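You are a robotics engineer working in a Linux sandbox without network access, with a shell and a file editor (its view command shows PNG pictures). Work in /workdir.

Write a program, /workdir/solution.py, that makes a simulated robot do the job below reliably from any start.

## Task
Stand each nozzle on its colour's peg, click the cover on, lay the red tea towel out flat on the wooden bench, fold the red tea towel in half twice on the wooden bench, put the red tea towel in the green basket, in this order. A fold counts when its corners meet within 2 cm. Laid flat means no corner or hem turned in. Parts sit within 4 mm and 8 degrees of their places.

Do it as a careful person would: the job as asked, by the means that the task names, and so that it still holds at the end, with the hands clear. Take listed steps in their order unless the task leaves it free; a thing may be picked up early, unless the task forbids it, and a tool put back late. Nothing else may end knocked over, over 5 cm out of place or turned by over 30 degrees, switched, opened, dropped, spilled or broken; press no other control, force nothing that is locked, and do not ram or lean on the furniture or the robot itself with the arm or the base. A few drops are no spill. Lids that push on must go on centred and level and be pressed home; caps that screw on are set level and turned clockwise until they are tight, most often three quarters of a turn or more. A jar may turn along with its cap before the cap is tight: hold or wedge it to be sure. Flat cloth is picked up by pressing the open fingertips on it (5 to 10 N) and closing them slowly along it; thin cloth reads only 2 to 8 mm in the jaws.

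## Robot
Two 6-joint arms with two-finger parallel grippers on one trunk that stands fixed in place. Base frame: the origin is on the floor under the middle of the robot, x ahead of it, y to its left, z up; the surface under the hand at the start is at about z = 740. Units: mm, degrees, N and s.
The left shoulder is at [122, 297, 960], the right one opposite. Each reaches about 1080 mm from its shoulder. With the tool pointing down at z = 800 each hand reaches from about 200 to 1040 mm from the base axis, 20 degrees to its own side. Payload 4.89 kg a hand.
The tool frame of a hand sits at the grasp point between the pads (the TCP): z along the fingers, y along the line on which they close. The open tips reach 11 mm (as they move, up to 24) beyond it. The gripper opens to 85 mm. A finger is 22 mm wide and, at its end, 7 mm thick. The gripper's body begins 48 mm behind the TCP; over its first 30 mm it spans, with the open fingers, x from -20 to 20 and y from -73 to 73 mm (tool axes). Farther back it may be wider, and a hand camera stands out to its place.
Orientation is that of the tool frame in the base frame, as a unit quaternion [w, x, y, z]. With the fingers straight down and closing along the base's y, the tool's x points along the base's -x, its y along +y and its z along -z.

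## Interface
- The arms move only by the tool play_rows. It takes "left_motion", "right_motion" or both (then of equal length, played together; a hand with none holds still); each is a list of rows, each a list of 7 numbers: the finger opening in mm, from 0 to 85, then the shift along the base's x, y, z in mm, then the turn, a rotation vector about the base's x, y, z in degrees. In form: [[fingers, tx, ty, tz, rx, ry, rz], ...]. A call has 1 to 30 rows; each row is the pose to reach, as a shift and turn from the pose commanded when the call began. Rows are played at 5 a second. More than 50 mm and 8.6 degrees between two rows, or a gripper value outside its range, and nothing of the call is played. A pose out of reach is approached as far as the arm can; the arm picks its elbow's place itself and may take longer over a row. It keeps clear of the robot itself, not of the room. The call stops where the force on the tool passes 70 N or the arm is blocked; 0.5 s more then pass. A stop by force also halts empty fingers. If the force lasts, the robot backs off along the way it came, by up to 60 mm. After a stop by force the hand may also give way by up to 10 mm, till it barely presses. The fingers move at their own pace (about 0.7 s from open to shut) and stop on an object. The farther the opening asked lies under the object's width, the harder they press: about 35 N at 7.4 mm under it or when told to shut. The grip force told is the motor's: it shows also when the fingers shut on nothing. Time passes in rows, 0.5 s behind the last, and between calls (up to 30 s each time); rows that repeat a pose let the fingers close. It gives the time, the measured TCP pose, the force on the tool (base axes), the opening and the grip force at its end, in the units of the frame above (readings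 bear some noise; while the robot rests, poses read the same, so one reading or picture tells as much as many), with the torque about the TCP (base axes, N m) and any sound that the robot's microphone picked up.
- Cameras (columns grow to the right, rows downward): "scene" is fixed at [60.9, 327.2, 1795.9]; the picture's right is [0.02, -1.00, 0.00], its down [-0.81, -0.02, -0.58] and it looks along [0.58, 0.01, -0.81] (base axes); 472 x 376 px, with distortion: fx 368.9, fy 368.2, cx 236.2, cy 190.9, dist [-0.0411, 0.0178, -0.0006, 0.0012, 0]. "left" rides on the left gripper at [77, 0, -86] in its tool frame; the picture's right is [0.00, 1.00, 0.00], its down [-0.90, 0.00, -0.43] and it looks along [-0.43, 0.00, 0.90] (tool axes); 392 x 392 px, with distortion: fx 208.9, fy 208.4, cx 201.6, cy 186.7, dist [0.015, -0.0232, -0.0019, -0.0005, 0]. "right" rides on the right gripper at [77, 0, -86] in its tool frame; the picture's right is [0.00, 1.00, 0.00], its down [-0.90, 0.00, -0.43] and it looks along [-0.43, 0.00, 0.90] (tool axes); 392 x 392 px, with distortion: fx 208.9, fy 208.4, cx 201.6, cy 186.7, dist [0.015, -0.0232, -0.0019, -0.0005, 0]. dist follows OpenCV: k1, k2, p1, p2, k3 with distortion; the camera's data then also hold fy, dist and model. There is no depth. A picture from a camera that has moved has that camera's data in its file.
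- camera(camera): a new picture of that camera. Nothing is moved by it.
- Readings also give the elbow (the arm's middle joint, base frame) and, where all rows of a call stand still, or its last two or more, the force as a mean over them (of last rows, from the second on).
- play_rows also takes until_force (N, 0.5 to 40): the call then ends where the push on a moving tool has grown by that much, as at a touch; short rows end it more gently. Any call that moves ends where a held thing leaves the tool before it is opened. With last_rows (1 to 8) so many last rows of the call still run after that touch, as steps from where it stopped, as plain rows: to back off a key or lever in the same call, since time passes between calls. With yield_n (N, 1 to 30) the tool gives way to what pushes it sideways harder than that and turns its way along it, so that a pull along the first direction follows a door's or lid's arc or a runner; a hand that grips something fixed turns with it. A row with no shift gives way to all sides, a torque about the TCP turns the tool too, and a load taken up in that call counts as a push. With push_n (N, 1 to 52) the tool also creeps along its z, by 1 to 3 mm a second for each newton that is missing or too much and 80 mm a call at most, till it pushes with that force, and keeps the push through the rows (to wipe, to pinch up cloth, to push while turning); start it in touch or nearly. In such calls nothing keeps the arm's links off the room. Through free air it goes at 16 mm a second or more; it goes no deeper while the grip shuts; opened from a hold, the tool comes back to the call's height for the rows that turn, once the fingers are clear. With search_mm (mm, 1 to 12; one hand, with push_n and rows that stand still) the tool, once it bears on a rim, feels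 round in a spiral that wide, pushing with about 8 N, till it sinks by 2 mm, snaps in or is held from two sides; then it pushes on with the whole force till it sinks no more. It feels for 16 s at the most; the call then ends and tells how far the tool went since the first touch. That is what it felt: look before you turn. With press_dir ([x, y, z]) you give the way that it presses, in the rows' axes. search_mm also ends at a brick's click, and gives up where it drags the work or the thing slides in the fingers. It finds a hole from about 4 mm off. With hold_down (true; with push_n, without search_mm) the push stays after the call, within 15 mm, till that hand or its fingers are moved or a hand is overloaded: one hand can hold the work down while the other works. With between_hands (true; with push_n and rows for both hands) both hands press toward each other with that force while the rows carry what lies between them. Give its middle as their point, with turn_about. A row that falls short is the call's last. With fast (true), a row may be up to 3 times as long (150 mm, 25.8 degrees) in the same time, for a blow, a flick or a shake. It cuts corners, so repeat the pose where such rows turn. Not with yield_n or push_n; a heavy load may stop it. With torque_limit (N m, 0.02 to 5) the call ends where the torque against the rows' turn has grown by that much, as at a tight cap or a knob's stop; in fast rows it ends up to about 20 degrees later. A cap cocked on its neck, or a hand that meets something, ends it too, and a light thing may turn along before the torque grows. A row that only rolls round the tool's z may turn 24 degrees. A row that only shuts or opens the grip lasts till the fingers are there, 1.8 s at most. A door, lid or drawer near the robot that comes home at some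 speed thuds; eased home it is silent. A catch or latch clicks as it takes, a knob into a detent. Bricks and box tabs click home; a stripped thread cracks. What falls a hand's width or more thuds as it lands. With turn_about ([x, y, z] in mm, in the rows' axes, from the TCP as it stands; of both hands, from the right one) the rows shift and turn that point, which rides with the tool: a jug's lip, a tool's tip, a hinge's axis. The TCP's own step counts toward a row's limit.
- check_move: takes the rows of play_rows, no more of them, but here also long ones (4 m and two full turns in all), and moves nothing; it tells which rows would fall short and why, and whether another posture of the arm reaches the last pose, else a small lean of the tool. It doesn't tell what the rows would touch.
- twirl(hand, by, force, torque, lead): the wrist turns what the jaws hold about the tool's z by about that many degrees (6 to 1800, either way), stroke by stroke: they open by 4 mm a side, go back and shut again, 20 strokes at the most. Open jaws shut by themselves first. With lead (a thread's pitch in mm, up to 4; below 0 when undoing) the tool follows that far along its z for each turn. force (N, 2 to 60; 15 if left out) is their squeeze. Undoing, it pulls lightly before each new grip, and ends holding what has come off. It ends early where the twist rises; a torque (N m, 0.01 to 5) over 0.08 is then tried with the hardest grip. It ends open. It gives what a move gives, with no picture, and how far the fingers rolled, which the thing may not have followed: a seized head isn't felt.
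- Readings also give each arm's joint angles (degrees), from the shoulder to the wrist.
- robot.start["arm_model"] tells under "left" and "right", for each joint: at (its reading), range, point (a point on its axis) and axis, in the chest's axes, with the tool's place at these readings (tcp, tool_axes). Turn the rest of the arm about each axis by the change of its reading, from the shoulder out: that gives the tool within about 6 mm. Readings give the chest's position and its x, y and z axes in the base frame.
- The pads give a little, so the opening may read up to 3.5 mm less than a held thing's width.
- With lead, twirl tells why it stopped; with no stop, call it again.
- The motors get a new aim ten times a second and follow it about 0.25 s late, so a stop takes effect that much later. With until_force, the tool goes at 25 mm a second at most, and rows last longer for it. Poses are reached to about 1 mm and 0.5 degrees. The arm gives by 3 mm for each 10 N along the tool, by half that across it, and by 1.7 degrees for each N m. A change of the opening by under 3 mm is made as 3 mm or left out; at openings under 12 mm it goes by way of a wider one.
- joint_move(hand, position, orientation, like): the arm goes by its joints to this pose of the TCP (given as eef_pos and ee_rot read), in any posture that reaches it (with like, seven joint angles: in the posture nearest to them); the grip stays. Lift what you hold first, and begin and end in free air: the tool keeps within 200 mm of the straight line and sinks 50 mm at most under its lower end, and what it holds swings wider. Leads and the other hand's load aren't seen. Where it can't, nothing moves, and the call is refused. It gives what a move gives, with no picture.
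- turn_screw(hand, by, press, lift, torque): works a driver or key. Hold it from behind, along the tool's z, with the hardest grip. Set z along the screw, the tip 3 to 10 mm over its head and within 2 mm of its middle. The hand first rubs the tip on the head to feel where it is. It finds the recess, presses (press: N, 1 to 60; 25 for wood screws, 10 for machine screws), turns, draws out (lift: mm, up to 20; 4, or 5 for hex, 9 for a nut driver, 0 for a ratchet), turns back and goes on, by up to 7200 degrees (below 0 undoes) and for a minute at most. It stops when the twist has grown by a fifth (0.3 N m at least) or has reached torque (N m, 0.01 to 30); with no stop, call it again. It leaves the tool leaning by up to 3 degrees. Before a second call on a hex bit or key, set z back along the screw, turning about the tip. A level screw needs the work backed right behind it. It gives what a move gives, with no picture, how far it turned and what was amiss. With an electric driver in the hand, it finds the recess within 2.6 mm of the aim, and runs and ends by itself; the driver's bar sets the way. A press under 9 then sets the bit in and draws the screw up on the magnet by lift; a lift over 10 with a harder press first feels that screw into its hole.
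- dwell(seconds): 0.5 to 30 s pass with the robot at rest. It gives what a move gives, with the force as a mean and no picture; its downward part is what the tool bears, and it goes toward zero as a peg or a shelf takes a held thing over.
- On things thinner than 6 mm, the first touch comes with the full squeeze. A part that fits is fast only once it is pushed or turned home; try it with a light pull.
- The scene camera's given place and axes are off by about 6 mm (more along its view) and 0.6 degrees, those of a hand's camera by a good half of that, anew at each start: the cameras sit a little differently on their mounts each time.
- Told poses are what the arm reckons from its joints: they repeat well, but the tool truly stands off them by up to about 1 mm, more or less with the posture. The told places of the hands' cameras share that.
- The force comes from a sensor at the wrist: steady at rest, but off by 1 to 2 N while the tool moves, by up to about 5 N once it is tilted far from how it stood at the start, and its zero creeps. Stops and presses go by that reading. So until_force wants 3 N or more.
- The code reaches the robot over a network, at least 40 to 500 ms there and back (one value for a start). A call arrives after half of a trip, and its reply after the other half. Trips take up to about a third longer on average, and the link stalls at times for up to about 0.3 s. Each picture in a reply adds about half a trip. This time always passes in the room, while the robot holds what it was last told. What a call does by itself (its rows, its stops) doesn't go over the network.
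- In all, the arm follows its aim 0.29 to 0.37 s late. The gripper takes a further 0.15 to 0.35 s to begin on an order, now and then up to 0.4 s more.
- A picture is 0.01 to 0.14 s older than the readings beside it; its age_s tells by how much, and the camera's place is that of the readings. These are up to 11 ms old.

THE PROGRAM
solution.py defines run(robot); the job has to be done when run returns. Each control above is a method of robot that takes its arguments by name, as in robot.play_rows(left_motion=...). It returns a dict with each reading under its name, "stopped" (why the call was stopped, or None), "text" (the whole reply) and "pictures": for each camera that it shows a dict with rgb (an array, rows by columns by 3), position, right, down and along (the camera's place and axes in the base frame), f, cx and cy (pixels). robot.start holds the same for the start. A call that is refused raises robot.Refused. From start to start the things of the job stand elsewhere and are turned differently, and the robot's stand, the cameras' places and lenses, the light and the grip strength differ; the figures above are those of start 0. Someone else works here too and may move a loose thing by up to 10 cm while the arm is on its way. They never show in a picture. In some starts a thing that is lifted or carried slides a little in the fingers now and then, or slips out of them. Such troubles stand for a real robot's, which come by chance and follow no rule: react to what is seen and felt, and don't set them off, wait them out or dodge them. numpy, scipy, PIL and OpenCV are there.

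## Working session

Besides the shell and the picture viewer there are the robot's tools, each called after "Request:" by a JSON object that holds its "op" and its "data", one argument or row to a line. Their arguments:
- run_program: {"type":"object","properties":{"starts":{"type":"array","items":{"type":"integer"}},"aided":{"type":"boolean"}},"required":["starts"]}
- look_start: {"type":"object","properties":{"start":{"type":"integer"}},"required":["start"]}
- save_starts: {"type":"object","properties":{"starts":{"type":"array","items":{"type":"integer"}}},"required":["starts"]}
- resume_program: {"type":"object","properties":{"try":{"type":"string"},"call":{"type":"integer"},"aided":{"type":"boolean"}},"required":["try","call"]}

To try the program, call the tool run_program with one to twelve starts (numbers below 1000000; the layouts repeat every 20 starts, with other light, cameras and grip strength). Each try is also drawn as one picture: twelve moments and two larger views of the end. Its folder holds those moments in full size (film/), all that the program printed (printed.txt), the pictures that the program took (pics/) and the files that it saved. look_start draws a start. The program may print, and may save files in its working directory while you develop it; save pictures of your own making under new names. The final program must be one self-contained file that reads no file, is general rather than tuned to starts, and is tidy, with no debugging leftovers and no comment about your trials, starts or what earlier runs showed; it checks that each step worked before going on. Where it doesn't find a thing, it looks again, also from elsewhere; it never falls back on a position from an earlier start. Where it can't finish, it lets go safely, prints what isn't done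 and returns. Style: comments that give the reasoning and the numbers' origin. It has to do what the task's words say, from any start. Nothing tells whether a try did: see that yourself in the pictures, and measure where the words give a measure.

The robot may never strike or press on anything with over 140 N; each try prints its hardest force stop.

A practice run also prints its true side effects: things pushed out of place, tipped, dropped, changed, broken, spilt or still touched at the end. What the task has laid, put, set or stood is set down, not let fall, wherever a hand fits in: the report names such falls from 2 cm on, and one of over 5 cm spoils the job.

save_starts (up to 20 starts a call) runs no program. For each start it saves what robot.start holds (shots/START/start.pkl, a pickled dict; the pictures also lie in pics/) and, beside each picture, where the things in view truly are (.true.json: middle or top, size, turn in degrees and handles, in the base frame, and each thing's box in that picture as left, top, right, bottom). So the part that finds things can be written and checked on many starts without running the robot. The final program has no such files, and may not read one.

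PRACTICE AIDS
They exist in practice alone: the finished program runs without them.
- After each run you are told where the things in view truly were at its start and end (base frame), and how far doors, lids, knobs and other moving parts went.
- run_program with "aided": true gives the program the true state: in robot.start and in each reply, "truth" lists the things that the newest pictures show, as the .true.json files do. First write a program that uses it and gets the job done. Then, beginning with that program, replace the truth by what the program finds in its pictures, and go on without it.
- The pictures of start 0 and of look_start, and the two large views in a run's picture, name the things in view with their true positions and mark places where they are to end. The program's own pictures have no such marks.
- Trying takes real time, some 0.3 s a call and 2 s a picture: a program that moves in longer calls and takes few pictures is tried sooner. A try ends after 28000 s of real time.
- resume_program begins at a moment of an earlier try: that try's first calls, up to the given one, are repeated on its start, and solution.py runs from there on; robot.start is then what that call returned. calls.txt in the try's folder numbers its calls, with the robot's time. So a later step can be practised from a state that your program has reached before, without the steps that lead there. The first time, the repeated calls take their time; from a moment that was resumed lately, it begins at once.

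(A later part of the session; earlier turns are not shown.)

Request:
{"op": "run_program", "data": {
  "starts": [75,78,87,88,68,79,72,83,82,60,63,65],
  "aided": true
}}

```text
start 75: the program ran to its end; ended at 270 s after 121 calls; force stops 0; side effects: towel basket is still touched; picture: runs/107_start75/film.png
truly, at the start (base frame, mm): red piping nozzle middle [477.0, 197.0, 766.0], turned -135.0 degrees; orange piping nozzle middle [368.0, 222.0, 766.0], turned -135.0 degrees; yellow piping nozzle middle [544.0, 130.0, 766.0], turned -135.0 degrees; green piping nozzle middle [410.0, 264.0, 766.0], turned -135.0 degrees; blue piping nozzle middle [502.0, 88.0, 766.0], turned -135.0 degrees; purple piping nozzle middle [435.0, 155.0, 766.0], turned -135.0 degrees; case cover middle [504.0, 334.0, 784.0], turned -135.0 degrees; red tea towel middle [741.0, 460.0, 759.0], its own corners [[838.0, 461.0, 741.0], [822.0, 387.0, 741.0], [622.0, 502.0, 741.0], [749.0, 606.0, 741.0]], 26% lying open; wooden bench top [890.0, 327.0, 740.0], turned -135.0 degrees; towel basket top [959.0, 657.0, 744.0], turned -140.0 degrees; nozzle tray middle [511.0, 231.0, 746.0], turned -135.0 degrees; nozzle leaflet middle [835.0, -117.0, 873.0], turned -133.0 degrees; nozzle case middle [614.0, 224.0, 765.0], turned -135.0 degrees
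truly, at the end (base frame, mm): red piping nozzle middle [477.0, 197.0, 766.0], turned -135.0 degrees; orange piping nozzle middle [368.0, 222.0, 766.0], turned -135.0 degrees; yellow piping nozzle middle [544.0, 130.0, 766.0], turned -135.0 degrees; green piping nozzle middle [410.0, 264.0, 766.0], turned -135.0 degrees; blue piping nozzle middle [502.0, 88.0, 766.0], turned -135.0 degrees; purple piping nozzle middle [435.0, 155.0, 766.0], turned -135.0 degrees; case cover middle [504.0, 334.0, 784.0], turned -135.0 degrees; red tea towel middle [690.0, 562.0, 720.0], its own corners [[910.0, 551.0, 741.0], [734.0, 330.0, 741.0], [526.0, 530.0, 599.0], [710.0, 733.0, 611.0]], 61% lying open; wooden bench top [890.0, 327.0, 740.0], turned -135.0 degrees; towel basket top [960.0, 658.0, 744.0], turned -140.0 degrees; green basket middle [960.0, 658.0, 760.0], turned -140.0 degrees; nozzle case middle [614.0, 224.0, 765.0], turned -135.0 degrees

start 78: the program ran to its end; ended at 466 s after 184 calls; force stops 0; side effects: tips towel is still touched; picture: runs/107_start78/film.png
truly, at the start (base frame, mm): red piping nozzle middle [477.0, 197.0, 766.0], turned -135.0 degrees; orange piping nozzle middle [368.0, 222.0, 766.0], turned -135.0 degrees; yellow piping nozzle middle [544.0, 130.0, 766.0], turned -135.0 degrees; green piping nozzle middle [410.0, 264.0, 766.0], turned -135.0 degrees; blue piping nozzle middle [502.0, 88.0, 766.0], turned -135.0 degrees; purple piping nozzle middle [435.0, 155.0, 766.0], turned -135.0 degrees; case cover middle [504.0, 334.0, 784.0], turned -135.0 degrees; red tea towel middle [741.0, 460.0, 759.0], its own corners [[838.0, 461.0, 741.0], [822.0, 387.0, 741.0], [622.0, 502.0, 741.0], [749.0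, 606.0, 741.0]], 26% lying open; wooden bench top [890.0, 327.0, 740.0], turned -135.0 degrees; towel basket top [974.0, 676.0, 744.0], turned -159.0 degrees; nozzle leaflet middle [891.0, -49.0, 873.0], turned -139.0 degrees; nozzle case middle [614.0, 224.0, 765.0], turned -135.0 degrees; nozzle tray middle [511.0, 231.0, 746.0], turned -135.0 degrees
truly, at the end (base frame, mm): red piping nozzle middle [477.0, 197.0, 766.0], turned -135.0 degrees; orange piping nozzle middle [368.0, 222.0, 766.0], turned -135.0 degrees; yellow piping nozzle middle [544.0, 130.0, 766.0], turned -135.0 degrees; green piping nozzle middle [410.0, 264.0, 766.0], turned -135.0 degrees; blue piping nozzle middle [502.0, 88.0, 766.0], turned -135.0 degrees; purple piping nozzle middle [435.0, 155.0, 766.0], turned -135.0 degrees; case cover middle [504.0, 334.0, 784.0], turned -135.0 degrees; red tea towel middle [645.0, 447.0, 745.0], its own corners [[838.0, 534.0, 741.0], [792.0, 268.0, 741.0], [435.0, 445.0, 711.0], [433.0, 452.0, 778.0]], 55% lying open; wooden bench top [890.0, 327.0, 740.0], turned -135.0 degrees; towel basket top [983.0, 683.0, 744.0], turned -159.0 degrees; nozzle tray middle [511.0, 231.0, 746.0], turned -135.0 degrees; nozzle case middle [614.0, 224.0, 765.0], turned -135.0 degrees

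start 87: the program ran to its end; ended at 393 s after 173 calls; force stops 0; side effects: tips towel is still touched; picture: runs/107_start87/film.png
truly, at the start (base frame, mm): red piping nozzle middle [477.0, 197.0, 766.0], turned -135.0 degrees; orange piping nozzle middle [368.0, 222.0, 766.0], turned -135.0 degrees; yellow piping nozzle middle [544.0, 130.0, 766.0], turned -135.0 degrees; green piping nozzle middle [410.0, 264.0, 766.0], turned -135.0 degrees; blue piping nozzle middle [502.0, 88.0, 766.0], turned -135.0 degrees; purple piping nozzle middle [435.0, 155.0, 766.0], turned -135.0 degrees; case cover middle [504.0, 334.0, 784.0], turned -135.0 degrees; red tea towel middle [741.0, 460.0, 759.0], its own corners [[838.0, 461.0, 741.0], [822.0, 387.0, 741.0], [622.0, 502.0, 741.0], [749.0, 606.0, 741.0]], 26% lying open; wooden bench top [890.0, 327.0, 740.0], turned -135.0 degrees; nozzle leaflet middle [813.0, -76.0, 873.0], turned -140.0 degrees; nozzle case middle [614.0, 224.0, 765.0], turned -135.0 degrees; nozzle tray middle [511.0, 231.0, 746.0], turned -135.0 degrees
truly, at the end (base frame, mm): red piping nozzle middle [477.0, 197.0, 766.0], turned -135.0 degrees; orange piping nozzle middle [368.0, 222.0, 766.0], turned -135.0 degrees; yellow piping nozzle middle [544.0, 130.0, 766.0], turned -135.0 degrees; green piping nozzle middle [410.0, 264.0, 766.0], turned -135.0 degrees; blue piping nozzle middle [502.0, 88.0, 766.0], turned -135.0 degrees; purple piping nozzle middle [435.0, 155.0, 766.0], turned -135.0 degrees; case cover middle [504.0, 334.0, 784.0], turned -135.0 degrees; red tea towel middle [704.0, 439.0, 747.0], its own corners [[910.0, 504.0, 741.0], [828.0, 231.0, 741.0], [490.0, 501.0, 746.0], [492.0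, 485.0, 783.0]], 61% lying open; wooden bench top [890.0, 327.0, 740.0], turned -135.0 degrees; towel basket top [1022.0, 699.0, 744.0], turned -125.0 degrees; nozzle tray middle [511.0, 231.0, 746.0], turned -135.0 degrees; nozzle case middle [614.0, 224.0, 765.0], turned -135.0 degrees

start 88: the program ran to its end; ended at 773 s after 330 calls; force stops 0; side effects: none; picture: runs/107_start88/film.png
truly, at the start (base frame, mm): red piping nozzle middle [477.0, 197.0, 766.0], turned -135.0 degrees; orange piping nozzle middle [368.0, 222.0, 766.0], turned -135.0 degrees; yellow piping nozzle middle [544.0, 130.0, 766.0], turned -135.0 degrees; green piping nozzle middle [410.0, 264.0, 766.0], turned -135.0 degrees; blue piping nozzle middle [502.0, 88.0, 766.0], turned -135.0 degrees; purple piping nozzle middle [435.0, 155.0, 766.0], turned -135.0 degrees; case cover middle [504.0, 334.0, 784.0], turned -135.0 degrees; red tea towel middle [741.0, 460.0, 759.0], its own corners [[838.0, 461.0, 741.0], [822.0, 387.0, 741.0], [622.0, 502.0, 741.0], [749.0, 606.0, 741.0]], 26% lying open; wooden bench top [890.0, 327.0, 740.0], turned -135.0 degrees; towel basket top [940.0, 684.0, 744.0], turned -127.0 degrees; nozzle tray middle [511.0, 231.0, 746.0], turned -135.0 degrees; nozzle case middle [614.0, 224.0, 765.0], turned -135.0 degrees; nozzle leaflet middle [889.0, -61.0, 873.0], turned -137.0 degrees
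truly, at the end (base frame, mm): red piping nozzle middle [477.0, 197.0, 766.0], turned -135.0 degrees; orange piping nozzle middle [368.0, 222.0, 766.0], turned -135.0 degrees; yellow piping nozzle middle [544.0, 130.0, 766.0], turned -135.0 degrees; green piping nozzle middle [410.0, 264.0, 766.0], turned -135.0 degrees; blue piping nozzle middle [502.0, 88.0, 766.0], turned -135.0 degrees; purple piping nozzle middle [435.0, 155.0, 766.0], turned -135.0 degrees; case cover middle [504.0, 334.0, 784.0], turned -135.0 degrees; red tea towel middle [779.0, 444.0, 742.0], its own corners [[1033.0, 380.0, 743.0], [817.0, 192.0, 741.0], [521.0, 512.0, 747.0], [747.0, 693.0, 741.0]], 97% lying open; wooden bench top [890.0, 327.0, 740.0], turned -135.0 degrees; towel basket top [940.0, 684.0, 744.0], turned -127.0 degrees; nozzle case middle [614.0, 224.0, 765.0], turned -135.0 degrees

start 68: the program ran to its end; ended at 246 s after 112 calls; force stops 0; side effects: towel basket is still touched; picture: runs/107_start68/film.png
truly, at the start (base frame, mm): red piping nozzle middle [477.0, 197.0, 766.0], turned -135.0 degrees; orange piping nozzle middle [368.0, 222.0, 766.0], turned -135.0 degrees; yellow piping nozzle middle [544.0, 130.0, 766.0], turned -135.0 degrees; green piping nozzle middle [410.0, 264.0, 766.0], turned -135.0 degrees; blue piping nozzle middle [502.0, 88.0, 766.0], turned -135.0 degrees; purple piping nozzle middle [435.0, 155.0, 766.0], turned -135.0 degrees; case cover middle [504.0, 334.0, 784.0], turned -135.0 degrees; red tea towel middle [741.0, 460.0, 759.0], its own corners [[838.0, 461.0, 741.0], [822.0, 387.0, 741.0], [622.0, 502.0, 741.0], [749.0, 606.0, 741.0]], 26% lying open; wooden bench top [890.0, 327.0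, 740.0], turned -135.0 degrees; nozzle leaflet middle [889.0, -61.0, 873.0], turned -137.0 degrees; nozzle case middle [614.0, 224.0, 765.0], turned -135.0 degrees; nozzle tray middle [511.0, 231.0, 746.0], turned -135.0 degrees
truly, at the end (base frame, mm): red piping nozzle middle [477.0, 197.0, 766.0], turned -135.0 degrees; orange piping nozzle middle [368.0, 222.0, 766.0], turned -135.0 degrees; yellow piping nozzle middle [544.0, 130.0, 766.0], turned -135.0 degrees; green piping nozzle middle [410.0, 264.0, 766.0], turned -135.0 degrees; blue piping nozzle middle [502.0, 88.0, 766.0], turned -135.0 degrees; purple piping nozzle middle [435.0, 155.0, 766.0], turned -135.0 degrees; case cover middle [504.0, 334.0, 784.0], turned -135.0 degrees; red tea towel middle [692.0, 568.0, 712.0], its own corners [[929.0, 547.0, 741.0], [729.0, 336.0, 741.0], [521.0, 532.0, 586.0], [724.0, 722.0, 586.0]], 64% lying open; wooden bench top [890.0, 327.0, 740.0], turned -135.0 degrees; towel basket top [942.0, 687.0, 744.0], turned -127.0 degrees; green basket middle [942.0, 687.0, 760.0], turned -127.0 degrees; nozzle case middle [614.0, 224.0, 765.0], turned -135.0 degrees

start 79: the program ran to its end; ended at 829 s after 337 calls; force stops 0; side effects: towel basket was pushed out of place; picture: runs/107_start79/film.png
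truly, at the start (base frame, mm): red piping nozzle middle [548.0, 127.0, 766.0], turned -135.0 degrees; orange piping nozzle middle [438.0, 151.0, 766.0], turned -135.0 degrees; yellow piping nozzle middle [615.0, 59.0, 766.0], turned -135.0 degrees; green piping nozzle middle [481.0, 194.0, 766.0], turned -135.0 degrees; blue piping nozzle middle [573.0, 17.0, 766.0], turned -135.0 degrees; purple piping nozzle middle [506.0, 84.0, 766.0], turned -135.0 degrees; case cover middle [575.0, 264.0, 784.0], turned -135.0 degrees; red tea towel middle [812.0, 389.0, 759.0], its own corners [[909.0, 390.0, 741.0], [893.0, 317.0, 741.0], [693.0, 431.0, 741.0], [820.0, 535.0, 741.0]], 26% lying open; wooden bench top [960.0, 256.0, 740.0], turned -135.0 degrees; towel basket top [970.0, 573.0, 744.0], turned -129.0 degrees; nozzle leaflet middle [905.0, -156.0, 873.0], turned -140.0 degrees; nozzle case middle [685.0, 153.0, 765.0], turned -135.0 degrees; nozzle tray middle [582.0, 161.0, 746.0], turned -135.0 degrees
truly, at the end (base frame, mm): red piping nozzle middle [548.0, 127.0, 766.0], turned -135.0 degrees; orange piping nozzle middle [438.0, 151.0, 766.0], turned -135.0 degrees; yellow piping nozzle middle [615.0, 59.0, 766.0], turned -135.0 degrees; green piping nozzle middle [481.0, 194.0, 766.0], turned -135.0 degrees; blue piping nozzle middle [573.0, 17.0, 766.0], turned -135.0 degrees; purple piping nozzle middle [506.0, 84.0, 766.0], turned -135.0 degrees; case cover middle [575.0, 264.0, 784.0], turned -135.0 degrees; red tea towel middle [835.0, 372.0, 741.0], its own corners [[1087.0, 319.0, 741.0], [885.0, 120.0, 741.0], [578.0, 427.0, 745.0], [791.0, 631.0, 741.0]], 99% lying open; wooden bench top [960.0, 256.0, 740.0], turned -135.0 degrees; towel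 basket top [1010.0, 611.0, 744.0], turned -130.0 degrees; nozzle case middle [685.0, 153.0, 765.0], turned -135.0 degrees

start 72: the program ran to its end; ended at 850 s after 336 calls; force stops 0; side effects: none; picture: runs/107_start72/film.png
truly, at the start (base frame, mm): red piping nozzle middle [477.0, 197.0, 766.0], turned -135.0 degrees; orange piping nozzle middle [368.0, 222.0, 766.0], turned -135.0 degrees; yellow piping nozzle middle [544.0, 130.0, 766.0], turned -135.0 degrees; green piping nozzle middle [410.0, 264.0, 766.0], turned -135.0 degrees; blue piping nozzle middle [502.0, 88.0, 766.0], turned -135.0 degrees; purple piping nozzle middle [435.0, 155.0, 766.0], turned -135.0 degrees; case cover middle [504.0, 334.0, 784.0], turned -135.0 degrees; red tea towel middle [741.0, 460.0, 759.0], its own corners [[838.0, 461.0, 741.0], [822.0, 387.0, 741.0], [622.0, 502.0, 741.0], [749.0, 606.0, 741.0]], 26% lying open; wooden bench top [890.0, 327.0, 740.0], turned -135.0 degrees; towel basket top [997.0, 671.0, 744.0], turned -123.0 degrees; nozzle case middle [614.0, 224.0, 765.0], turned -135.0 degrees; nozzle leaflet middle [838.0, -126.0, 873.0], turned -134.0 degrees; nozzle tray middle [511.0, 231.0, 746.0], turned -135.0 degrees
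truly, at the end (base frame, mm): red piping nozzle middle [477.0, 197.0, 766.0], turned -135.0 degrees; orange piping nozzle middle [368.0, 222.0, 766.0], turned -135.0 degrees; yellow piping nozzle middle [544.0, 130.0, 766.0], turned -135.0 degrees; green piping nozzle middle [410.0, 264.0, 766.0], turned -135.0 degrees; blue piping nozzle middle [502.0, 88.0, 766.0], turned -135.0 degrees; purple piping nozzle middle [435.0, 155.0, 766.0], turned -135.0 degrees; case cover middle [504.0, 334.0, 784.0], turned -135.0 degrees; red tea towel middle [766.0, 432.0, 741.0], its own corners [[1016.0, 382.0, 742.0], [809.0, 180.0, 741.0], [511.0, 490.0, 747.0], [722.0, 692.0, 741.0]], 98% lying open; wooden bench top [890.0, 327.0, 740.0], turned -135.0 degrees; towel basket top [997.0, 671.0, 744.0], turned -123.0 degrees; nozzle case middle [614.0, 224.0, 765.0], turned -135.0 degrees

start 83: the program ran to its end; ended at 568 s after 212 calls; force stops 0; side effects: tips towel on the floor; picture: runs/107_start83/film.png
truly, at the start (base frame, mm): red piping nozzle middle [477.0, 197.0, 766.0], turned -135.0 degrees; orange piping nozzle middle [368.0, 222.0, 766.0], turned -135.0 degrees; yellow piping nozzle middle [544.0, 130.0, 766.0], turned -135.0 degrees; green piping nozzle middle [410.0, 264.0, 766.0], turned -135.0 degrees; blue piping nozzle middle [502.0, 88.0, 766.0], turned -135.0 degrees; purple piping nozzle middle [435.0, 155.0, 766.0], turned -135.0 degrees; case cover middle [504.0, 334.0, 784.0], turned -135.0 degrees; red tea towel middle [741.0, 460.0, 759.0], its own corners [[838.0, 461.0, 741.0], [822.0, 387.0, 741.0], [622.0, 502.0, 741.0], [749.0, 606.0, 741.0]], 26% lying open; wooden bench top [890.0, 327.0, 740.0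], turned -135.0 degrees; towel basket top [1032.0, 706.0, 744.0], turned -139.0 degrees; nozzle leaflet middle [855.0, -64.0, 873.0], turned -138.0 degrees; nozzle case middle [614.0, 224.0, 765.0], turned -135.0 degrees; nozzle tray middle [511.0, 231.0, 746.0], turned -135.0 degrees
truly, at the end (base frame, mm): red piping nozzle middle [477.0, 197.0, 766.0], turned -135.0 degrees; orange piping nozzle middle [368.0, 222.0, 766.0], turned -135.0 degrees; yellow piping nozzle middle [544.0, 130.0, 766.0], turned -135.0 degrees; green piping nozzle middle [410.0, 264.0, 766.0], turned -135.0 degrees; blue piping nozzle middle [502.0, 88.0, 766.0], turned -135.0 degrees; purple piping nozzle middle [435.0, 155.0, 766.0], turned -135.0 degrees; case cover middle [504.0, 334.0, 784.0], turned -135.0 degrees; red tea towel middle [597.0, 639.0, 12.0], its own corners [[667.0, 834.0, 18.0], [514.0, 609.0, 4.0], [464.0, 510.0, 1.0], [688.0, 659.0, 1.0]], 31% lying open; wooden bench top [890.0, 327.0, 740.0], turned -135.0 degrees; towel basket top [1032.0, 706.0, 744.0], turned -139.0 degrees; nozzle case middle [614.0, 224.0, 765.0], turned -135.0 degrees

start 82: the program ran to its end; ended at 516 s after 229 calls; force stops 0; side effects: towel basket was pushed out of place; towel basket is still touched; picture: runs/107_start82/film.png
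truly, at the start (base frame, mm): red piping nozzle middle [477.0, 339.0, 766.0], turned -135.0 degrees; orange piping nozzle middle [368.0, 363.0, 766.0], turned -135.0 degrees; yellow piping nozzle middle [544.0, 272.0, 766.0], turned -135.0 degrees; green piping nozzle middle [410.0, 406.0, 766.0], turned -135.0 degrees; blue piping nozzle middle [502.0, 229.0, 766.0], turned -135.0 degrees; purple piping nozzle middle [435.0, 296.0, 766.0], turned -135.0 degrees; case cover middle [504.0, 476.0, 784.0], turned -135.0 degrees; red tea towel middle [741.0, 601.0, 759.0], its own corners [[838.0, 602.0, 741.0], [822.0, 529.0, 741.0], [622.0, 643.0, 741.0], [749.0, 747.0, 741.0]], 26% lying open; wooden bench top [890.0, 468.0, 740.0], turned -135.0 degrees; towel basket top [915.0, 792.0, 744.0], turned -145.0 degrees; nozzle tray middle [511.0, 373.0, 746.0], turned -135.0 degrees; nozzle case middle [614.0, 366.0, 765.0], turned -135.0 degrees
truly, at the end (base frame, mm): red piping nozzle middle [477.0, 339.0, 766.0], turned -135.0 degrees; orange piping nozzle middle [368.0, 363.0, 766.0], turned -135.0 degrees; yellow piping nozzle middle [544.0, 272.0, 766.0], turned -135.0 degrees; green piping nozzle middle [410.0, 406.0, 766.0], turned -135.0 degrees; blue piping nozzle middle [502.0, 229.0, 766.0], turned -135.0 degrees; purple piping nozzle middle [435.0, 296.0, 766.0], turned -135.0 degrees; case cover middle [504.0, 476.0, 784.0], turned -135.0 degrees; red tea towel middle [693.0, 702.0, 720.0], its own corners [[912.0, 699.0, 741.0], [742.0, 469.0, 741.0], [528.0, 668.0, 602.0], [714.0, 850.0, 606.0]], 62% lying open; wooden bench top [890.0, 468.0, 740.0], turned -135.0 degrees; towel basket top [954.0, 829.0, 744.0], turned -145.0 degrees; green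 basket middle [954.0, 829.0, 760.0], turned -145.0 degrees; nozzle case middle [614.0, 366.0, 765.0], turned -135.0 degrees

start 60: the program ran to its end; ended at 760 s after 294 calls; force stops 0; side effects: none; picture: runs/107_start60/film.png
truly, at the start (base frame, mm): red piping nozzle middle [477.0, 197.0, 766.0], turned -135.0 degrees; orange piping nozzle middle [368.0, 222.0, 766.0], turned -135.0 degrees; yellow piping nozzle middle [544.0, 130.0, 766.0], turned -135.0 degrees; green piping nozzle middle [410.0, 264.0, 766.0], turned -135.0 degrees; blue piping nozzle middle [502.0, 88.0, 766.0], turned -135.0 degrees; purple piping nozzle middle [435.0, 155.0, 766.0], turned -135.0 degrees; case cover middle [504.0, 334.0, 784.0], turned -135.0 degrees; red tea towel middle [741.0, 460.0, 759.0], its own corners [[838.0, 461.0, 741.0], [822.0, 387.0, 741.0], [622.0, 502.0, 741.0], [749.0, 606.0, 741.0]], 26% lying open; wooden bench top [890.0, 327.0, 740.0], turned -135.0 degrees; towel basket top [979.0, 673.0, 744.0], turned -162.0 degrees; nozzle case middle [614.0, 224.0, 765.0], turned -135.0 degrees; nozzle tray middle [511.0, 231.0, 746.0], turned -135.0 degrees; nozzle leaflet middle [830.0, -63.0, 873.0], turned -139.0 degrees
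truly, at the end (base frame, mm): red piping nozzle middle [477.0, 197.0, 766.0], turned -135.0 degrees; orange piping nozzle middle [368.0, 222.0, 766.0], turned -135.0 degrees; yellow piping nozzle middle [544.0, 130.0, 766.0], turned -135.0 degrees; green piping nozzle middle [410.0, 264.0, 766.0], turned -135.0 degrees; blue piping nozzle middle [502.0, 88.0, 766.0], turned -135.0 degrees; purple piping nozzle middle [435.0, 155.0, 766.0], turned -135.0 degrees; case cover middle [504.0, 334.0, 784.0], turned -135.0 degrees; red tea towel middle [765.0, 445.0, 741.0], its own corners [[1012.0, 397.0, 741.0], [815.0, 190.0, 741.0], [507.0, 498.0, 744.0], [720.0, 704.0, 741.0]], 99% lying open; wooden bench top [890.0, 327.0, 740.0], turned -135.0 degrees; towel basket top [990.0, 682.0, 744.0], turned -162.0 degrees; nozzle case middle [614.0, 224.0, 765.0], turned -135.0 degrees

start 63: the program ran to its end; ended at 356 s after 155 calls; force stops 0; side effects: tips towel is still touched; picture: runs/107_start63/film.png
truly, at the start (base frame, mm): red piping nozzle middle [477.0, 197.0, 766.0], turned -135.0 degrees; orange piping nozzle middle [368.0, 222.0, 766.0], turned -135.0 degrees; yellow piping nozzle middle [544.0, 130.0, 766.0], turned -135.0 degrees; green piping nozzle middle [410.0, 264.0, 766.0], turned -135.0 degrees; blue piping nozzle middle [502.0, 88.0, 766.0], turned -135.0 degrees; purple piping nozzle middle [435.0, 155.0, 766.0], turned -135.0 degrees; case cover middle [504.0, 334.0, 784.0], turned -135.0 degrees; red tea towel middle [741.0, 460.0, 759.0], its own corners [[838.0, 461.0, 741.0], [822.0, 387.0, 741.0], [622.0, 502.0, 741.0], [749.0, 606.0, 741.0]], 26% lying open; wooden bench top [890.0, 327.0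, 740.0], turned -135.0 degrees; towel basket top [1032.0, 706.0, 744.0], turned -139.0 degrees; nozzle leaflet middle [855.0, -64.0, 873.0], turned -138.0 degrees; nozzle case middle [614.0, 224.0, 765.0], turned -135.0 degrees; nozzle tray middle [511.0, 231.0, 746.0], turned -135.0 degrees
truly, at the end (base frame, mm): red piping nozzle middle [477.0, 197.0, 766.0], turned -135.0 degrees; orange piping nozzle middle [368.0, 222.0, 766.0], turned -135.0 degrees; yellow piping nozzle middle [544.0, 130.0, 766.0], turned -135.0 degrees; green piping nozzle middle [410.0, 264.0, 766.0], turned -135.0 degrees; blue piping nozzle middle [502.0, 88.0, 766.0], turned -135.0 degrees; purple piping nozzle middle [435.0, 155.0, 766.0], turned -135.0 degrees; case cover middle [504.0, 334.0, 784.0], turned -135.0 degrees; red tea towel middle [651.0, 438.0, 747.0], its own corners [[856.0, 518.0, 741.0], [794.0, 249.0, 741.0], [433.0, 445.0, 730.0], [437.0, 453.0, 778.0]], 57% lying open; wooden bench top [890.0, 327.0, 740.0], turned -135.0 degrees; towel basket top [1032.0, 706.0, 744.0], turned -139.0 degrees; nozzle tray middle [511.0, 231.0, 746.0], turned -135.0 degrees; nozzle case middle [614.0, 224.0, 765.0], turned -135.0 degrees

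start 65: the program ran to its end; ended at 935 s after 352 calls; force stops 0; side effects: none; picture: runs/107_start65/film.png
truly, at the start (base frame, mm): red piping nozzle middle [513.0, 91.0, 766.0], turned -135.0 degrees; orange piping nozzle middle [403.0, 116.0, 766.0], turned -135.0 degrees; yellow piping nozzle middle [580.0, 24.0, 766.0], turned -135.0 degrees; green piping nozzle middle [445.0, 158.0, 766.0], turned -135.0 degrees; blue piping nozzle middle [537.0, -18.0, 766.0], turned -135.0 degrees; purple piping nozzle middle [470.0, 49.0, 766.0], turned -135.0 degrees; case cover middle [540.0, 228.0, 784.0], turned -135.0 degrees; red tea towel middle [777.0, 354.0, 759.0], its own corners [[874.0, 355.0, 741.0], [857.0, 281.0, 741.0], [657.0, 396.0, 741.0], [785.0, 500.0, 741.0]], 26% lying open; wooden bench top [925.0, 221.0, 740.0], turned -135.0 degrees; towel basket top [989.0, 544.0, 744.0], turned -133.0 degrees; nozzle tray middle [547.0, 125.0, 746.0], turned -135.0 degrees; nozzle case middle [650.0, 118.0, 765.0], turned -135.0 degrees; nozzle leaflet middle [896.0, -212.0, 873.0], turned -135.0 degrees
truly, at the end (base frame, mm): red piping nozzle middle [513.0, 91.0, 766.0], turned -135.0 degrees; orange piping nozzle middle [403.0, 116.0, 766.0], turned -135.0 degrees; yellow piping nozzle middle [580.0, 24.0, 766.0], turned -135.0 degrees; green piping nozzle middle [445.0, 158.0, 766.0], turned -135.0 degrees; blue piping nozzle middle [537.0, -18.0, 766.0], turned -135.0 degrees; purple piping nozzle middle [470.0, 49.0, 766.0], turned -135.0 degrees; case cover middle [540.0, 228.0, 784.0], turned -135.0 degrees; red tea towel middle [799.0, 337.0, 742.0], its own corners [[1055.0, 276.0, 742.0], [841.0, 85.0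, 741.0], [541.0, 393.0, 750.0], [758.0, 593.0, 741.0]], 98% lying open; wooden bench top [925.0, 221.0, 740.0], turned -135.0 degrees; towel basket top [989.0, 544.0, 744.0], turned -133.0 degrees; nozzle case middle [650.0, 118.0, 765.0], turned -135.0 degrees
```

```bash
cd /workdir; grep -H "EXP" runs/107_*/trace.txt | sed 's/runs.107_start//; s/.trace.txt//' | sort -k3,3 -s | cut -c1-230; grep -H "CRASH" runs/107_*/trace.txt | sed 's/.*start\([0-9]*\).*|\(.*\)| *$/\1 \2/' | cut -c1-250
```

```text
60:[236] EXP A c2 [-145.    -6.9    7. ] drag [-20.5  -3.5] [-8.5 -0. ] [0. 0.] [0. 0.] err [ 1.5 -1.5] [ 2.  -3.5] d [-10.6   6.4  21. ] c0 [ -26.9 -154.2]
65:[731] EXP A c2 [-151.3   -6.1    0. ] drag [-9.9 -1.4] [-0.7 -0.7] [0. 0.] [0.7 0.7] err [ 2.2 -1.5] [ 3.4 -0.8] d [-5.   3.5 19. ] c0 [ -14.4 -136.5]
68:[160] EXP A c2 [-147.    -7.6    1. ] drag [-19.1  -2.2] [-2.1 -0.7] [-2.8 -0. ] [0. 0.] err [ 2.  -3.3] [ 2.2 -3.5] d [-7.1  2.8 18. ] c0 [ -20.9 -150. ]
72:[255] EXP A c2 [-156.2   -6.7    2. ] drag [-15.6  -1.4] [0. 0.] [0. 0.] [-1.4  0. ] err [4.7 1.1] [4.7 1.1] d [-2.1  5.  20. ] c0 [ -16.3 -149.2]
79:[394] EXP A c2 [-147.3  -10.5    3. ] drag [-11.3  -1.3] [0. 0.] [-0.7 -0.7] [0.  1.4] err [2.6 3.8] [2.6 3.8] d [-7. 10. 17.] c0 [ -19.3 -124.3]
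83:[443] EXP A c2 [-144.2   -3.7    9. ] drag [-9.9 -1.4] [-1.4 -1.4] [0. 0.] [ 0.  -1.4] err [ 4.1 -2.8] [ 4.5 -2.4] d [-5.7  5.6 15. ] c0 [ -13.1 -130.8]
88:[200] EXP A c2 [-146.6   -7.7    8. ] drag [-21.2  -2.9] [-1.4 -0. ] [-0.7 -0.7] [-0.7  0.7] err [ 1.8 -1.4] [ 2.7 -2.4] d [-5.7  2.8 17. ] c0 [ -15.1 -144.3]
60:[385] EXP B c2 [-150.6   -9.8    6. ] drag [-14.8  -6.4] [-4.2 -1.4] [0. 0.] [-0.7  0.7] err [3.5 0.6] [2.7 0.5] d [-6.4  4.9 17. ] c0 [ -21.9 -143.5]
65:[253] EXP B c2 [-154.1   -7.5    1. ] drag [-15.5  -5.7] [0. 0.] [0. 0.] [0. 0.] err [ 2.6 -2.8] [ 1.6 -3.8] d [-5.7  1.4 25. ] c0 [ -22.8 -153.5]
72:[423] EXP B c2 [-146.3   -9.5    4. ] drag [-5.7 -4.2] [0. 0.] [0.7 0.7] [-0.7  0.7] err [4.9 3.8] [4.9 3.8] d [-6.4  9.2 17. ] c0 [ -13.5 -139.3]
79:[553] EXP B c2 [-148.7   -9.1    3. ] drag [-7.8 -2.1] [-2.8  0. ] [0. 0.] [-0.7  0.7] err [3.5 3.1] [4.4 3.1] d [-7.7  7.8 17. ] c0 [ -24.4 -133.5]
88:[340] EXP B c2 [-150.2   -9.8    8. ] drag [-9.9 -5.7] [-0.7  0.7] [0. 0.] [0. 0.] err [3.  3.5] [2.8 1.8] d [-6.4  4.9 16. ] c0 [ -18.  -142.9]
60:[494] EXP C c2 [-150.6   -9.8    6. ] drag [-11.3 -12.7] [-15.6   5.7] [0. 0.] [-0.7  2.1] err [1.  1.5] [-3.5 -4.2] d [-20.5  -3.5  45. ] c0 [ -26.2 -170.4]
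65:[417] EXP C c2 [-152.7   -4.6    1. ] drag [-5.6 -8.5] [-0.7 -0.7] [0. 0.] [-0.7 -0.7] err [ 1.3 -2.3] [ 1.  -3.1] d [-5.   0.7 27. ] c0 [ -27.7 -161.3]
72:[572] EXP C c2 [-154.8   -8.1    6. ] drag [ -8.5 -11.3] [-0.  -1.4] [-0.7  2.1] [0. 0.] err [4.2 1.9] [4.2 1.9] d [-7.8  2.1 24. ] c0 [ -19.1 -180.3]
78:[344] EXP C c2 [-126.4  -10.     6. ] drag [-41.7  -4.8] [-35.4  -2.7] [-6.3  7.8] [-13.4   2.2] err [4.2 1.8] [ 5.5 -3.5] d [ -2.9 -11.3  60. ] c0 [ -84.8 -191.4]
79:[699] EXP C c2 [-147.3   -9.1    4. ] drag [-12.8 -11.2] [-10.6  -3.5] [0. 0.] [-1.4  0. ] err [1.1 1.3] [-1.2 -0.3] d [-14.8   2.2  31. ] c0 [ -31.7 -164.5]
82:[176] EXP C c2 [-143.1   -9.1    1. ] drag [-13.4  -7.8] [-9.2 -2.1] [0. 0.] [-0.7  0.7] err [ 0.5 -1.1] [-0.3 -2. ] d [-12.7  -1.4  34. ] c0 [ -17.3 -166.2]
88:[465] EXP C c2 [-142.4  -11.9    7. ] drag [-12.   -9.2] [-3.5 -0.7] [-0.   1.4] [-0.7 -0.7] err [0.4 4.6] [-0.1  3.8] d [-10.6   7.7  29. ] c0 [ -27.8 -161.3]
60:[644] EXP D c2 [-144.3   -9.     6. ] drag [-53.   -6.4] [-1.4 -0. ] [0. 0.] [-0.7  0.7] err [ 1.3 -0.6] [ 2.7 -2.6] d [-4.9  2.1 20. ] c0 [ -26.9 -178.2]
63:[176] EXP D c2 [-146.6   -7.5    0. ] drag [-45.2  -4.5] [-2.1  0.7] [-1.4 -0. ] [-0.7 -0.7] err [ 0.8 -4. ] [-1.6 -6.7] d [-12.   -2.2  29. ] c0 [ -22.9 -195.3]
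65:[554] EXP D c2 [-149.8   -6.1    0. ] drag [-17.   -5.7] [-1.4 -0. ] [0. 0.] [ 0.7 -0.7] err [ 0.8 -2.2] [ 1.7 -2.2] d [-6.4  3.5 20. ] c0 [  -8.6 -164.8]
72:[759] EXP D c2 [-146.3   -8.1    6. ] drag [-39.6  -4.2] [0. 0.] [0. 0.] [0.7 0.7] err [6.9 1.4] [7.9 1.4] d [-4.2  5.7 18. ] c0 [  -7.8 -174.7]
75:[201] EXP D c2 [-148.7   -7.2    0. ] drag [-43.8  -3.1] [-0.7 -0.7] [-0.7  0.7] [0. 0.] err [ 0.5 -2.2] [-1.3 -4. ] d [-11.3   2.8  32. ] c0 [ -22.1 -186.1]
79:[202] EXP D c2 [-150.8   -6.9    0. ] drag [-46.7  -3.9] [-2.8  1.4] [0. 0.] [-0.7 -0.7] err [ 2.5 -1.2] [ 1.9 -1.6] d [-6.4  0.8 23. ] c0 [ -30.5 -191.4]
82:[445] EXP D c2 [-148.    -8.4    8. ] drag [-31.1 -12.8] [-2.8 -0. ] [0. 0.] [0. 0.] err [1.1 1.7] [-0.1 -0.8] d [-12.    3.5  28. ] c0 [ -23. -186.]
83:[261] EXP D c2 [-156.2   -5.9    0. ] drag [-60.1  -3.7] [-2.8 -1.4] [0. 0.] [-1.4 -0. ] err [ 4.3 -3.4] [ 3.1 -5. ] d [-7.1  1.4 22. ] c0 [ -33.4 -212.2]
87:[197] EXP D c2 [-150.1   -5.5    8. ] drag [-61.5  -5. ] [-2.1 -0.7] [0. 0.] [-0.7  0.7] err [ 1.6 -1.5] [ 1.3 -5.8] d [-10.6  -0.7  22. ] c0 [ -36.6 -215. ]
88:[622] EXP D c2 [-144.5  -12.6    7. ] drag [-26.8  -8.6] [-1.4 -0. ] [0. 0.] [-0.   2.8] err [-0.7  4.2] [-1.2  2.7] d [-12.7   4.2  30. ] c0 [ -14.3 -173.3]
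63  <run_path>.Failed: the arm was stopped on its way (a place was out of reach) 
68  <run_path>.Failed: the arm was stopped on its way (a place was out of reach) 
75  <run_path>.Failed: the arm was stopped on its way (a place was out of reach) 
78  <run_path>.Failed: the arm was stopped on its way (a place was out of reach) 
82  <run_path>.Failed: the arm was stopped on its way (a place was out of reach) 
83  <run_path>.Failed: the towel was not found 
87  <run_path>.Failed: the towel's hem was not found 
```

```bash
cd /workdir && for s in 68 75 82 63 78 83 87; do echo == $s; tail -n 9 runs/107_start$s/trace.txt | cut -c1-620; done
```

```text
== 68
[193] TOWEL 15 lay_flat [[199, 381], [-83, 447], [-138, 17], [154, 0]] [1, 1, 1, 1] 0.88 33 seen 0.893 433 296 [[-137, 18], [153, -2], [198, 385], [-83, 444]]
[204] pull [-111.   37.] [np.float64(-127.0), np.float64(-25.0)] True 2.40
[209] TOWEL 16 spread [[146, 378], [-145, 377], [-143, -38], [129, -11]] [2, 1, -35, -46] 0.89 12 seen 0.859 395 292 [[-144, -12], [130, -4], [144, 375], [-144, 375]]
[218] pull [109.  29.] [np.float64(127.0), np.float64(-65.0)] False 0.00
[224] TOWEL 17 spread [[157, 360], [-136, 376], [-149, -28], [127, -8]] [1, 1, -48, -59] 0.87 13 seen 0.850 382 296 [[-150, -4], [132, -4], [156, 359], [-136, 373]]
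[236] pull [99. 13.] [np.float64(127.0), np.float64(-65.0)] True 2.40
[242] TOWEL 18 spread [[186, 269], [-105, 277], [-113, -8], [166, 0]] [1, 1, -154, -153] 0.64 11 seen 0.631 293 285 [[172, -5], [184, 269], [-103, 277], [-110, -3]]
[246] SHORT travel a place was out of reach [ 2.2  1.  23.7] [-19.1, 57.4, 0.0, 59.1, 126.4, 84.7, -33.6] -50.8, -449.0, 1368.8] left joints allow a turn about the tool's z of: [140.0, -200.0] chest position: [-1.1, -0.6, 959.9] chest axes: [[1.0, 0.0, 0.0013], [0.0, 1.0, 0.0008], [-0.0013, -0.0008, 1.0]]
[246] CRASH tion.py", line 1033, in slide |     arm.travel(*self.touching(spot, height, downward(yaw, lean), gap), CLEAR + 20, gap) |     ~~~~~~~~~~^^^^^^^^^^^^^^^^^^^^^^^^^^^^^^^^^^^^^^^^^^^^^^^^^^^^^^^^^^^^^^^^^^^^^^^^^ |   File "solution.py", line 170, in travel |     if not self.go(*route, gap=gap): |            ~~~~~~~^^^^^^^^^^^^^^^^^ |   File "solution.py", line 153, in go |     raise Failed(f"the arm was stopped on its way ({stopped})") | <run_path>.Failed: the arm was stopped on its way (a place was out of reach) | 
== 75
[229] slide [ 44. 332.] [127. 413.] 0.00 13.47 None [-1.5 -0.5  4.8] [-0.3  0.3 -5.1]
[230] UNDO
[234] TOWEL 18 lay_flat [[172, 289], [-17, 467], [-140, 52], [147, 14]] [2, 1, 1, 1] 0.76 45 seen 0.762 434 286 [[-141, 55], [141, 10], [161, 382], [-19, 465]]
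[244] pull [-111.   66.] [np.float64(-127.0), np.float64(-25.0)] True 2.40
[250] TOWEL 19 spread [[160, 297], [-114, 376], [-147, -45], [121, -7]] [1, 1, -7, -33] 0.74 44 seen 0.722 421 281 [[-148, -38], [121, -6], [158, 302], [-114, 376]]
[260] pull [87. 29.] [np.float64(127.0), np.float64(-65.0)] True 2.00
[266] TOWEL 20 spread [[175, 257], [-103, 285], [-107, -5], [167, -13]] [1, 1, -141, -129] 0.62 32 seen 0.592 296 282 [[-112, -4], [137, -10], [174, 257], [-103, 284]]
[270] SHORT travel a place was out of reach [ 2.1  0.5 29.7] [-19.5, 54.4, 0.0, 63.9, 127.7, 84.4, -34.0]  [-52.9, -442.8, 1368.9] left joints allow a turn about the tool's z of: [140.0, -200.0] chest position: [-1.5, -0.7, 960.0] chest axes: [[1.0, 0.0, 0.0018], [0.0, 1.0, 0.001], [-0.0018, -0.001, 1.0]]
[270] CRASH tion.py", line 1033, in slide |     arm.travel(*self.touching(spot, height, downward(yaw, lean), gap), CLEAR + 20, gap) |     ~~~~~~~~~~^^^^^^^^^^^^^^^^^^^^^^^^^^^^^^^^^^^^^^^^^^^^^^^^^^^^^^^^^^^^^^^^^^^^^^^^^ |   File "solution.py", line 170, in travel |     if not self.go(*route, gap=gap): |            ~~~~~~~^^^^^^^^^^^^^^^^^ |   File "solution.py", line 153, in go |     raise Failed(f"the arm was stopped on its way ({stopped})") | <run_path>.Failed: the arm was stopped on its way (a place was out of reach) | 
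== 82
[474] slide [ 48. 327.] [127. 413.] 0.00 17.30 None [-2.4  0.5  6.6] [ 0.1 -0.3 -7.5]
[474] UNDO
[478] TOWEL 38 lay_flat [[173, 293], [-19, 468], [-135, 49], [160, 23]] [3, 1, 6, 1] 0.76 41 seen 0.760 432 291 [[-133, 51], [157, 22], [156, 391], [-22, 465]]
[489] pull [-103.   65.] [np.float64(-127.0), np.float64(-25.0)] True 2.00
[494] TOWEL 39 spread [[162, 297], [-111, 380], [-145, -51], [126, -8]] [1, 1, 5, -30] 0.75 44 seen 0.730 429 281 [[-143, -46], [127, -5], [159, 304], [-112, 378]]
[505] pull [94. 30.] [np.float64(127.0), np.float64(-65.0)] True 2.00
[512] TOWEL 40 spread [[181, 253], [-99, 292], [-109, -1], [152, 4]] [1, 1, -138, -134] 0.62 30 seen 0.598 297 285 [[-111, -3], [144, -5], [180, 258], [-99, 289]]
[516] SHORT travel a place was out of reach [ 1.5  1.1 25.4] [-29.6, 58.8, 0.0, 57.1, 127.3, 79.9, -43.6]  [-43.0, -472.1, 1369.0] left joints allow a turn about the tool's z of: [130.0, -210.0] chest position: [-1.4, -1.1, 960.1] chest axes: [[1.0, 0.0, 0.0015], [0.0, 1.0, 0.001], [-0.0015, -0.001, 1.0]]
[516] CRASH tion.py", line 1033, in slide |     arm.travel(*self.touching(spot, height, downward(yaw, lean), gap), CLEAR + 20, gap) |     ~~~~~~~~~~^^^^^^^^^^^^^^^^^^^^^^^^^^^^^^^^^^^^^^^^^^^^^^^^^^^^^^^^^^^^^^^^^^^^^^^^^ |   File "solution.py", line 170, in travel |     if not self.go(*route, gap=gap): |            ~~~~~~~^^^^^^^^^^^^^^^^^ |   File "solution.py", line 153, in go |     raise Failed(f"the arm was stopped on its way ({stopped})") | <run_path>.Failed: the arm was stopped on its way (a place was out of reach) | 
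== 63
[326] TOWEL 24 far_corne [[151, 418], [-136, 425], [-147, -10], [147, -12]] [1, 1, 2, -4] 0.99 7 seen 0.995 439 295 [[-148, -10], [140, -11], [149, 417], [-136, 422]]
[326] front [-145.    -9.7  144.8  -15. ]
[330] TOWEL 25 turn_test [[151, 418], [-136, 425], [-147, -10], [147, -12]] [1, 1, 2, -4] 0.99 7 seen 0.039 97 66 [[143, -16], [144, 50], [52, 30], [55, -14]]
[343] hem 134.00 1.60 [ 2.  -4.9  5.9]
[350] TOWEL 26 turn_test [[142, 309], [-118, 414], [-182, -18], [-154, 2]] [1, 1, -3, 44] 0.65 45 seen 0.042 96 76 [[-102, -26], [-103, 49], [-172, 51], [-181, -19]]
[352] TOWEL 27 turn_test [[128, 272], [-118, 399], [-212, -14], [-190, -9]] [1, 1, -11, 42] 0.62 43 seen 0.035 87 83 [[-133, -37], [-148, 49], [-183, 52], [-215, -21]]
[354] TOWEL 28 turn_test [[116, 241], [-120, 385], [-234, -11], [-222, -13]] [1, 1, -10, 42] 0.58 43 seen 0.024 78 69 [[-239, -15], [-173, -42], [-155, -23], [-190, 40]]
[356] SHORT turn_test a place was out of reach [15.8 11.  21.9] [-63.5, 22.5, 0.0, 159.5, 170.5, 41.1, -15.5] _elbow: [-50.2, -453.2, 1369.2] left joints allow a turn about the tool's z of: [160.0, -190.0] chest position: [0.2, 0.0, 960.1] chest axes: [[1.0, 0.0, 0.0], [0.0, 1.0, 0.0001], [0.0, -0.0001, 1.0]]
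[356] CRASH e 1738, in run |     turn_test(bench, far_corner_out(bench, bench.draw_in(towel, 0)), *v) |     ~~~~~~~~~^^^^^^^^^^^^^^^^^^^^^^^^^^^^^^^^^^^^^^^^^^^^^^^^^^^^^^^^^^^ |   File "solution.py", line 1720, in turn_test |     arm.go(tips(last + mirrored, 15, 20, skew), step=10) |     ~~~~~~^^^^^^^^^^^^^^^^^^^^^^^^^^^^^^^^^^^^^^^^^^^^^^ |   File "solution.py", line 153, in go |     raise Failed(f"the arm was stopped on its way ({stopped})") | <run_path>.Failed: the arm was stopped on its way (a place was out of reach) | 
== 78
[432] TOWEL 29 far_corne [[154, 416], [-133, 423], [-155, -13], [139, -15]] [1, 1, 4, -6] 1.00 8 seen 1.007 441 296 [[-154, -10], [136, -13], [153, 416], [-133, 421]]
[432] front [-151.8  -10.4  142.4  -16. ]
[436] TOWEL 30 turn_test [[154, 416], [-133, 423], [-155, -13], [139, -15]] [1, 1, 4, -6] 1.00 8 seen 0.035 86 68 [[137, -18], [140, 49], [58, 29], [58, -15]]
[451] hem 128.00 1.50 [-2.3  2.8  1. ]
[458] TOWEL 31 turn_test [[159, 267], [-97, 392], [-208, -13], [-160, -1]] [1, 1, -20, 54] 0.64 54 seen 0.049 113 80 [[-92, -25], [-107, 43], [-182, 52], [-201, -15]]
[461] TOWEL 32 turn_test [[125, 227], [-100, 379], [-221, -8], [-213, -7]] [1, 1, -27, 53] 0.56 53 seen 0.024 83 71 [[-221, -13], [-157, -34], [-139, -15], [-179, 53]]
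[463] TOWEL 33 turn_test [[117, 216], [-104, 370], [-232, -8], [-226, -12]] [1, 1, -30, 44] 0.55 44 seen 0.014 57 57 [[-233, -16], [-178, -39], [-165, -23], [-198, 24]]
[465] SHORT turn_test a place was out of reach [12.6  1.2 20.8] [-63.8, 22.5, 0.0, 159.7, 169.2, 40.8, -17.2] _elbow: [-52.1, -445.9, 1368.7] left joints allow a turn about the tool's z of: [0.0, -190.0] chest position: [-0.2, -0.2, 959.9] chest axes: [[1.0, 0.0, 0.0], [0.0, 1.0, 0.0001], [0.0, -0.0001, 1.0]]
[465] CRASH e 1738, in run |     turn_test(bench, far_corner_out(bench, bench.draw_in(towel, 0)), *v) |     ~~~~~~~~~^^^^^^^^^^^^^^^^^^^^^^^^^^^^^^^^^^^^^^^^^^^^^^^^^^^^^^^^^^^ |   File "solution.py", line 1720, in turn_test |     arm.go(tips(last + mirrored, 15, 20, skew), step=10) |     ~~~~~~^^^^^^^^^^^^^^^^^^^^^^^^^^^^^^^^^^^^^^^^^^^^^^ |   File "solution.py", line 153, in go |     raise Failed(f"the arm was stopped on its way ({stopped})") | <run_path>.Failed: the arm was stopped on its way (a place was out of reach) | 
== 83
[502] slide [-85.1 221.7] [-107.   227.5] 1.42 0.00 None [0.1 1.4 3.7] [ 0.8  1.  -5.2]
[506] TOWEL 36 smooth [[123, 453], [-138, 445], [-150, 13], [145, 20]] [1, 1, 8, 1] 0.96 27 seen 0.976 437 296 [[-148, 12], [145, 21], [124, 451], [-138, 442]]
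[506] flat? 97.61 24.77 29.60
[523] pull [-127.   37.] [np.float64(-127.0), np.float64(-70.0)] True 2.30
[529] TOWEL 37 spread [[94, 309], [-188, 283], [-70, 99], [-54, -1]] [1, 2, 21, -70] 0.61 43 seen 0.615 324 284 [[-170, 38], [42, -8], [94, 308], [-188, 283]]
[540] pull [31. 30.] [np.float64(127.0), np.float64(-70.0)] False 0.00
[546] TOWEL 38 spread [[100, 296], [-188, 283], [-65, 89], [-54, 1]] [1, 2, 24, -79] 0.60 43 seen 0.602 317 288 [[-168, 37], [40, -12], [100, 294], [-187, 284]]
[560] pull [15. 14.] [np.float64(127.0), np.float64(-70.0)] True 2.00
[567] CRASH    towel = spread(bench, towel, (70, 70) if attempt else (25, 65)) |   File "solution.py", line 1174, in spread |     towel = bench.towel() |   File "solution.py", line 956, in towel |     return Towel(Plan(view, self.zone)) |   File "solution.py", line 1629, in _tinit2 |     _tinit(t, plan, **k); z = plan.zone; tag = sys._getframe(2).f_code.co_name[:9] |     ~~~~~~^^^^^^^^^^^^^^ |   File "solution.py", line 799, in __init__ |     raise Failed("the towel was not found") | <run_path>.Failed: the towel was not found | 
== 87
[355] front [-145.9   -3.4  142.4  -11.9]
[362] slide [-0.4 37.3] [-0.4 30.3] 0.00 0.00 None [ 1.6 -1.7  5.6] [ 1.7  0.3 -5.9]
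[367] TOWEL 28 far_corne [[156, 417], [-133, 425], [-147, -5], [143, -15]] [1, 1, 6, -4] 0.99 10 seen 0.996 443 293 [[-148, -6], [141, -13], [155, 416], [-132, 423]]
[367] front [-148.    -8.5  144.6  -15.9]
[370] TOWEL 29 turn_test [[156, 417], [-133, 425], [-147, -5], [143, -15]] [1, 1, 6, -4] 0.99 10 seen 0.037 93 67 [[139, -17], [141, 50], [52, 30], [54, -14]]
[384] hem 130.00 1.60 [1.2 0.5 3.2]
[391] TOWEL 30 turn_test [[144, 292], [-109, 422], [-157, -8], [-159, 2]] [1, 1, 6, 44] 0.62 45 seen 0.018 60 59 [[-157, -3], [-102, -10], [-117, 40], [-156, 48]]
[393] TOWEL 31 turn_test [[142, 287], [-109, 422], [-157, -8], [-167, 4]] [1, 1, 6, 43] 0.61 44 seen 0.012 77 33 [[-44, 38], [-42, 23], [13, 13], [29, 48]]
[393] CRASH n.py", line 1687, in g |     try: f(robot) |          ~^^^^^^^ |   File "solution.py", line 1738, in run |     turn_test(bench, far_corner_out(bench, bench.draw_in(towel, 0)), *v) |     ~~~~~~~~~^^^^^^^^^^^^^^^^^^^^^^^^^^^^^^^^^^^^^^^^^^^^^^^^^^^^^^^^^^^ |   File "solution.py", line 1717, in turn_test |     corner = corner_seen(bench, arm.look(), -1); T2 = truth() |   File "solution.py", line 1273, in corner_seen |     raise Failed("the towel's hem was not found") | <run_path>.Failed: the towel's hem was not found | 
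```

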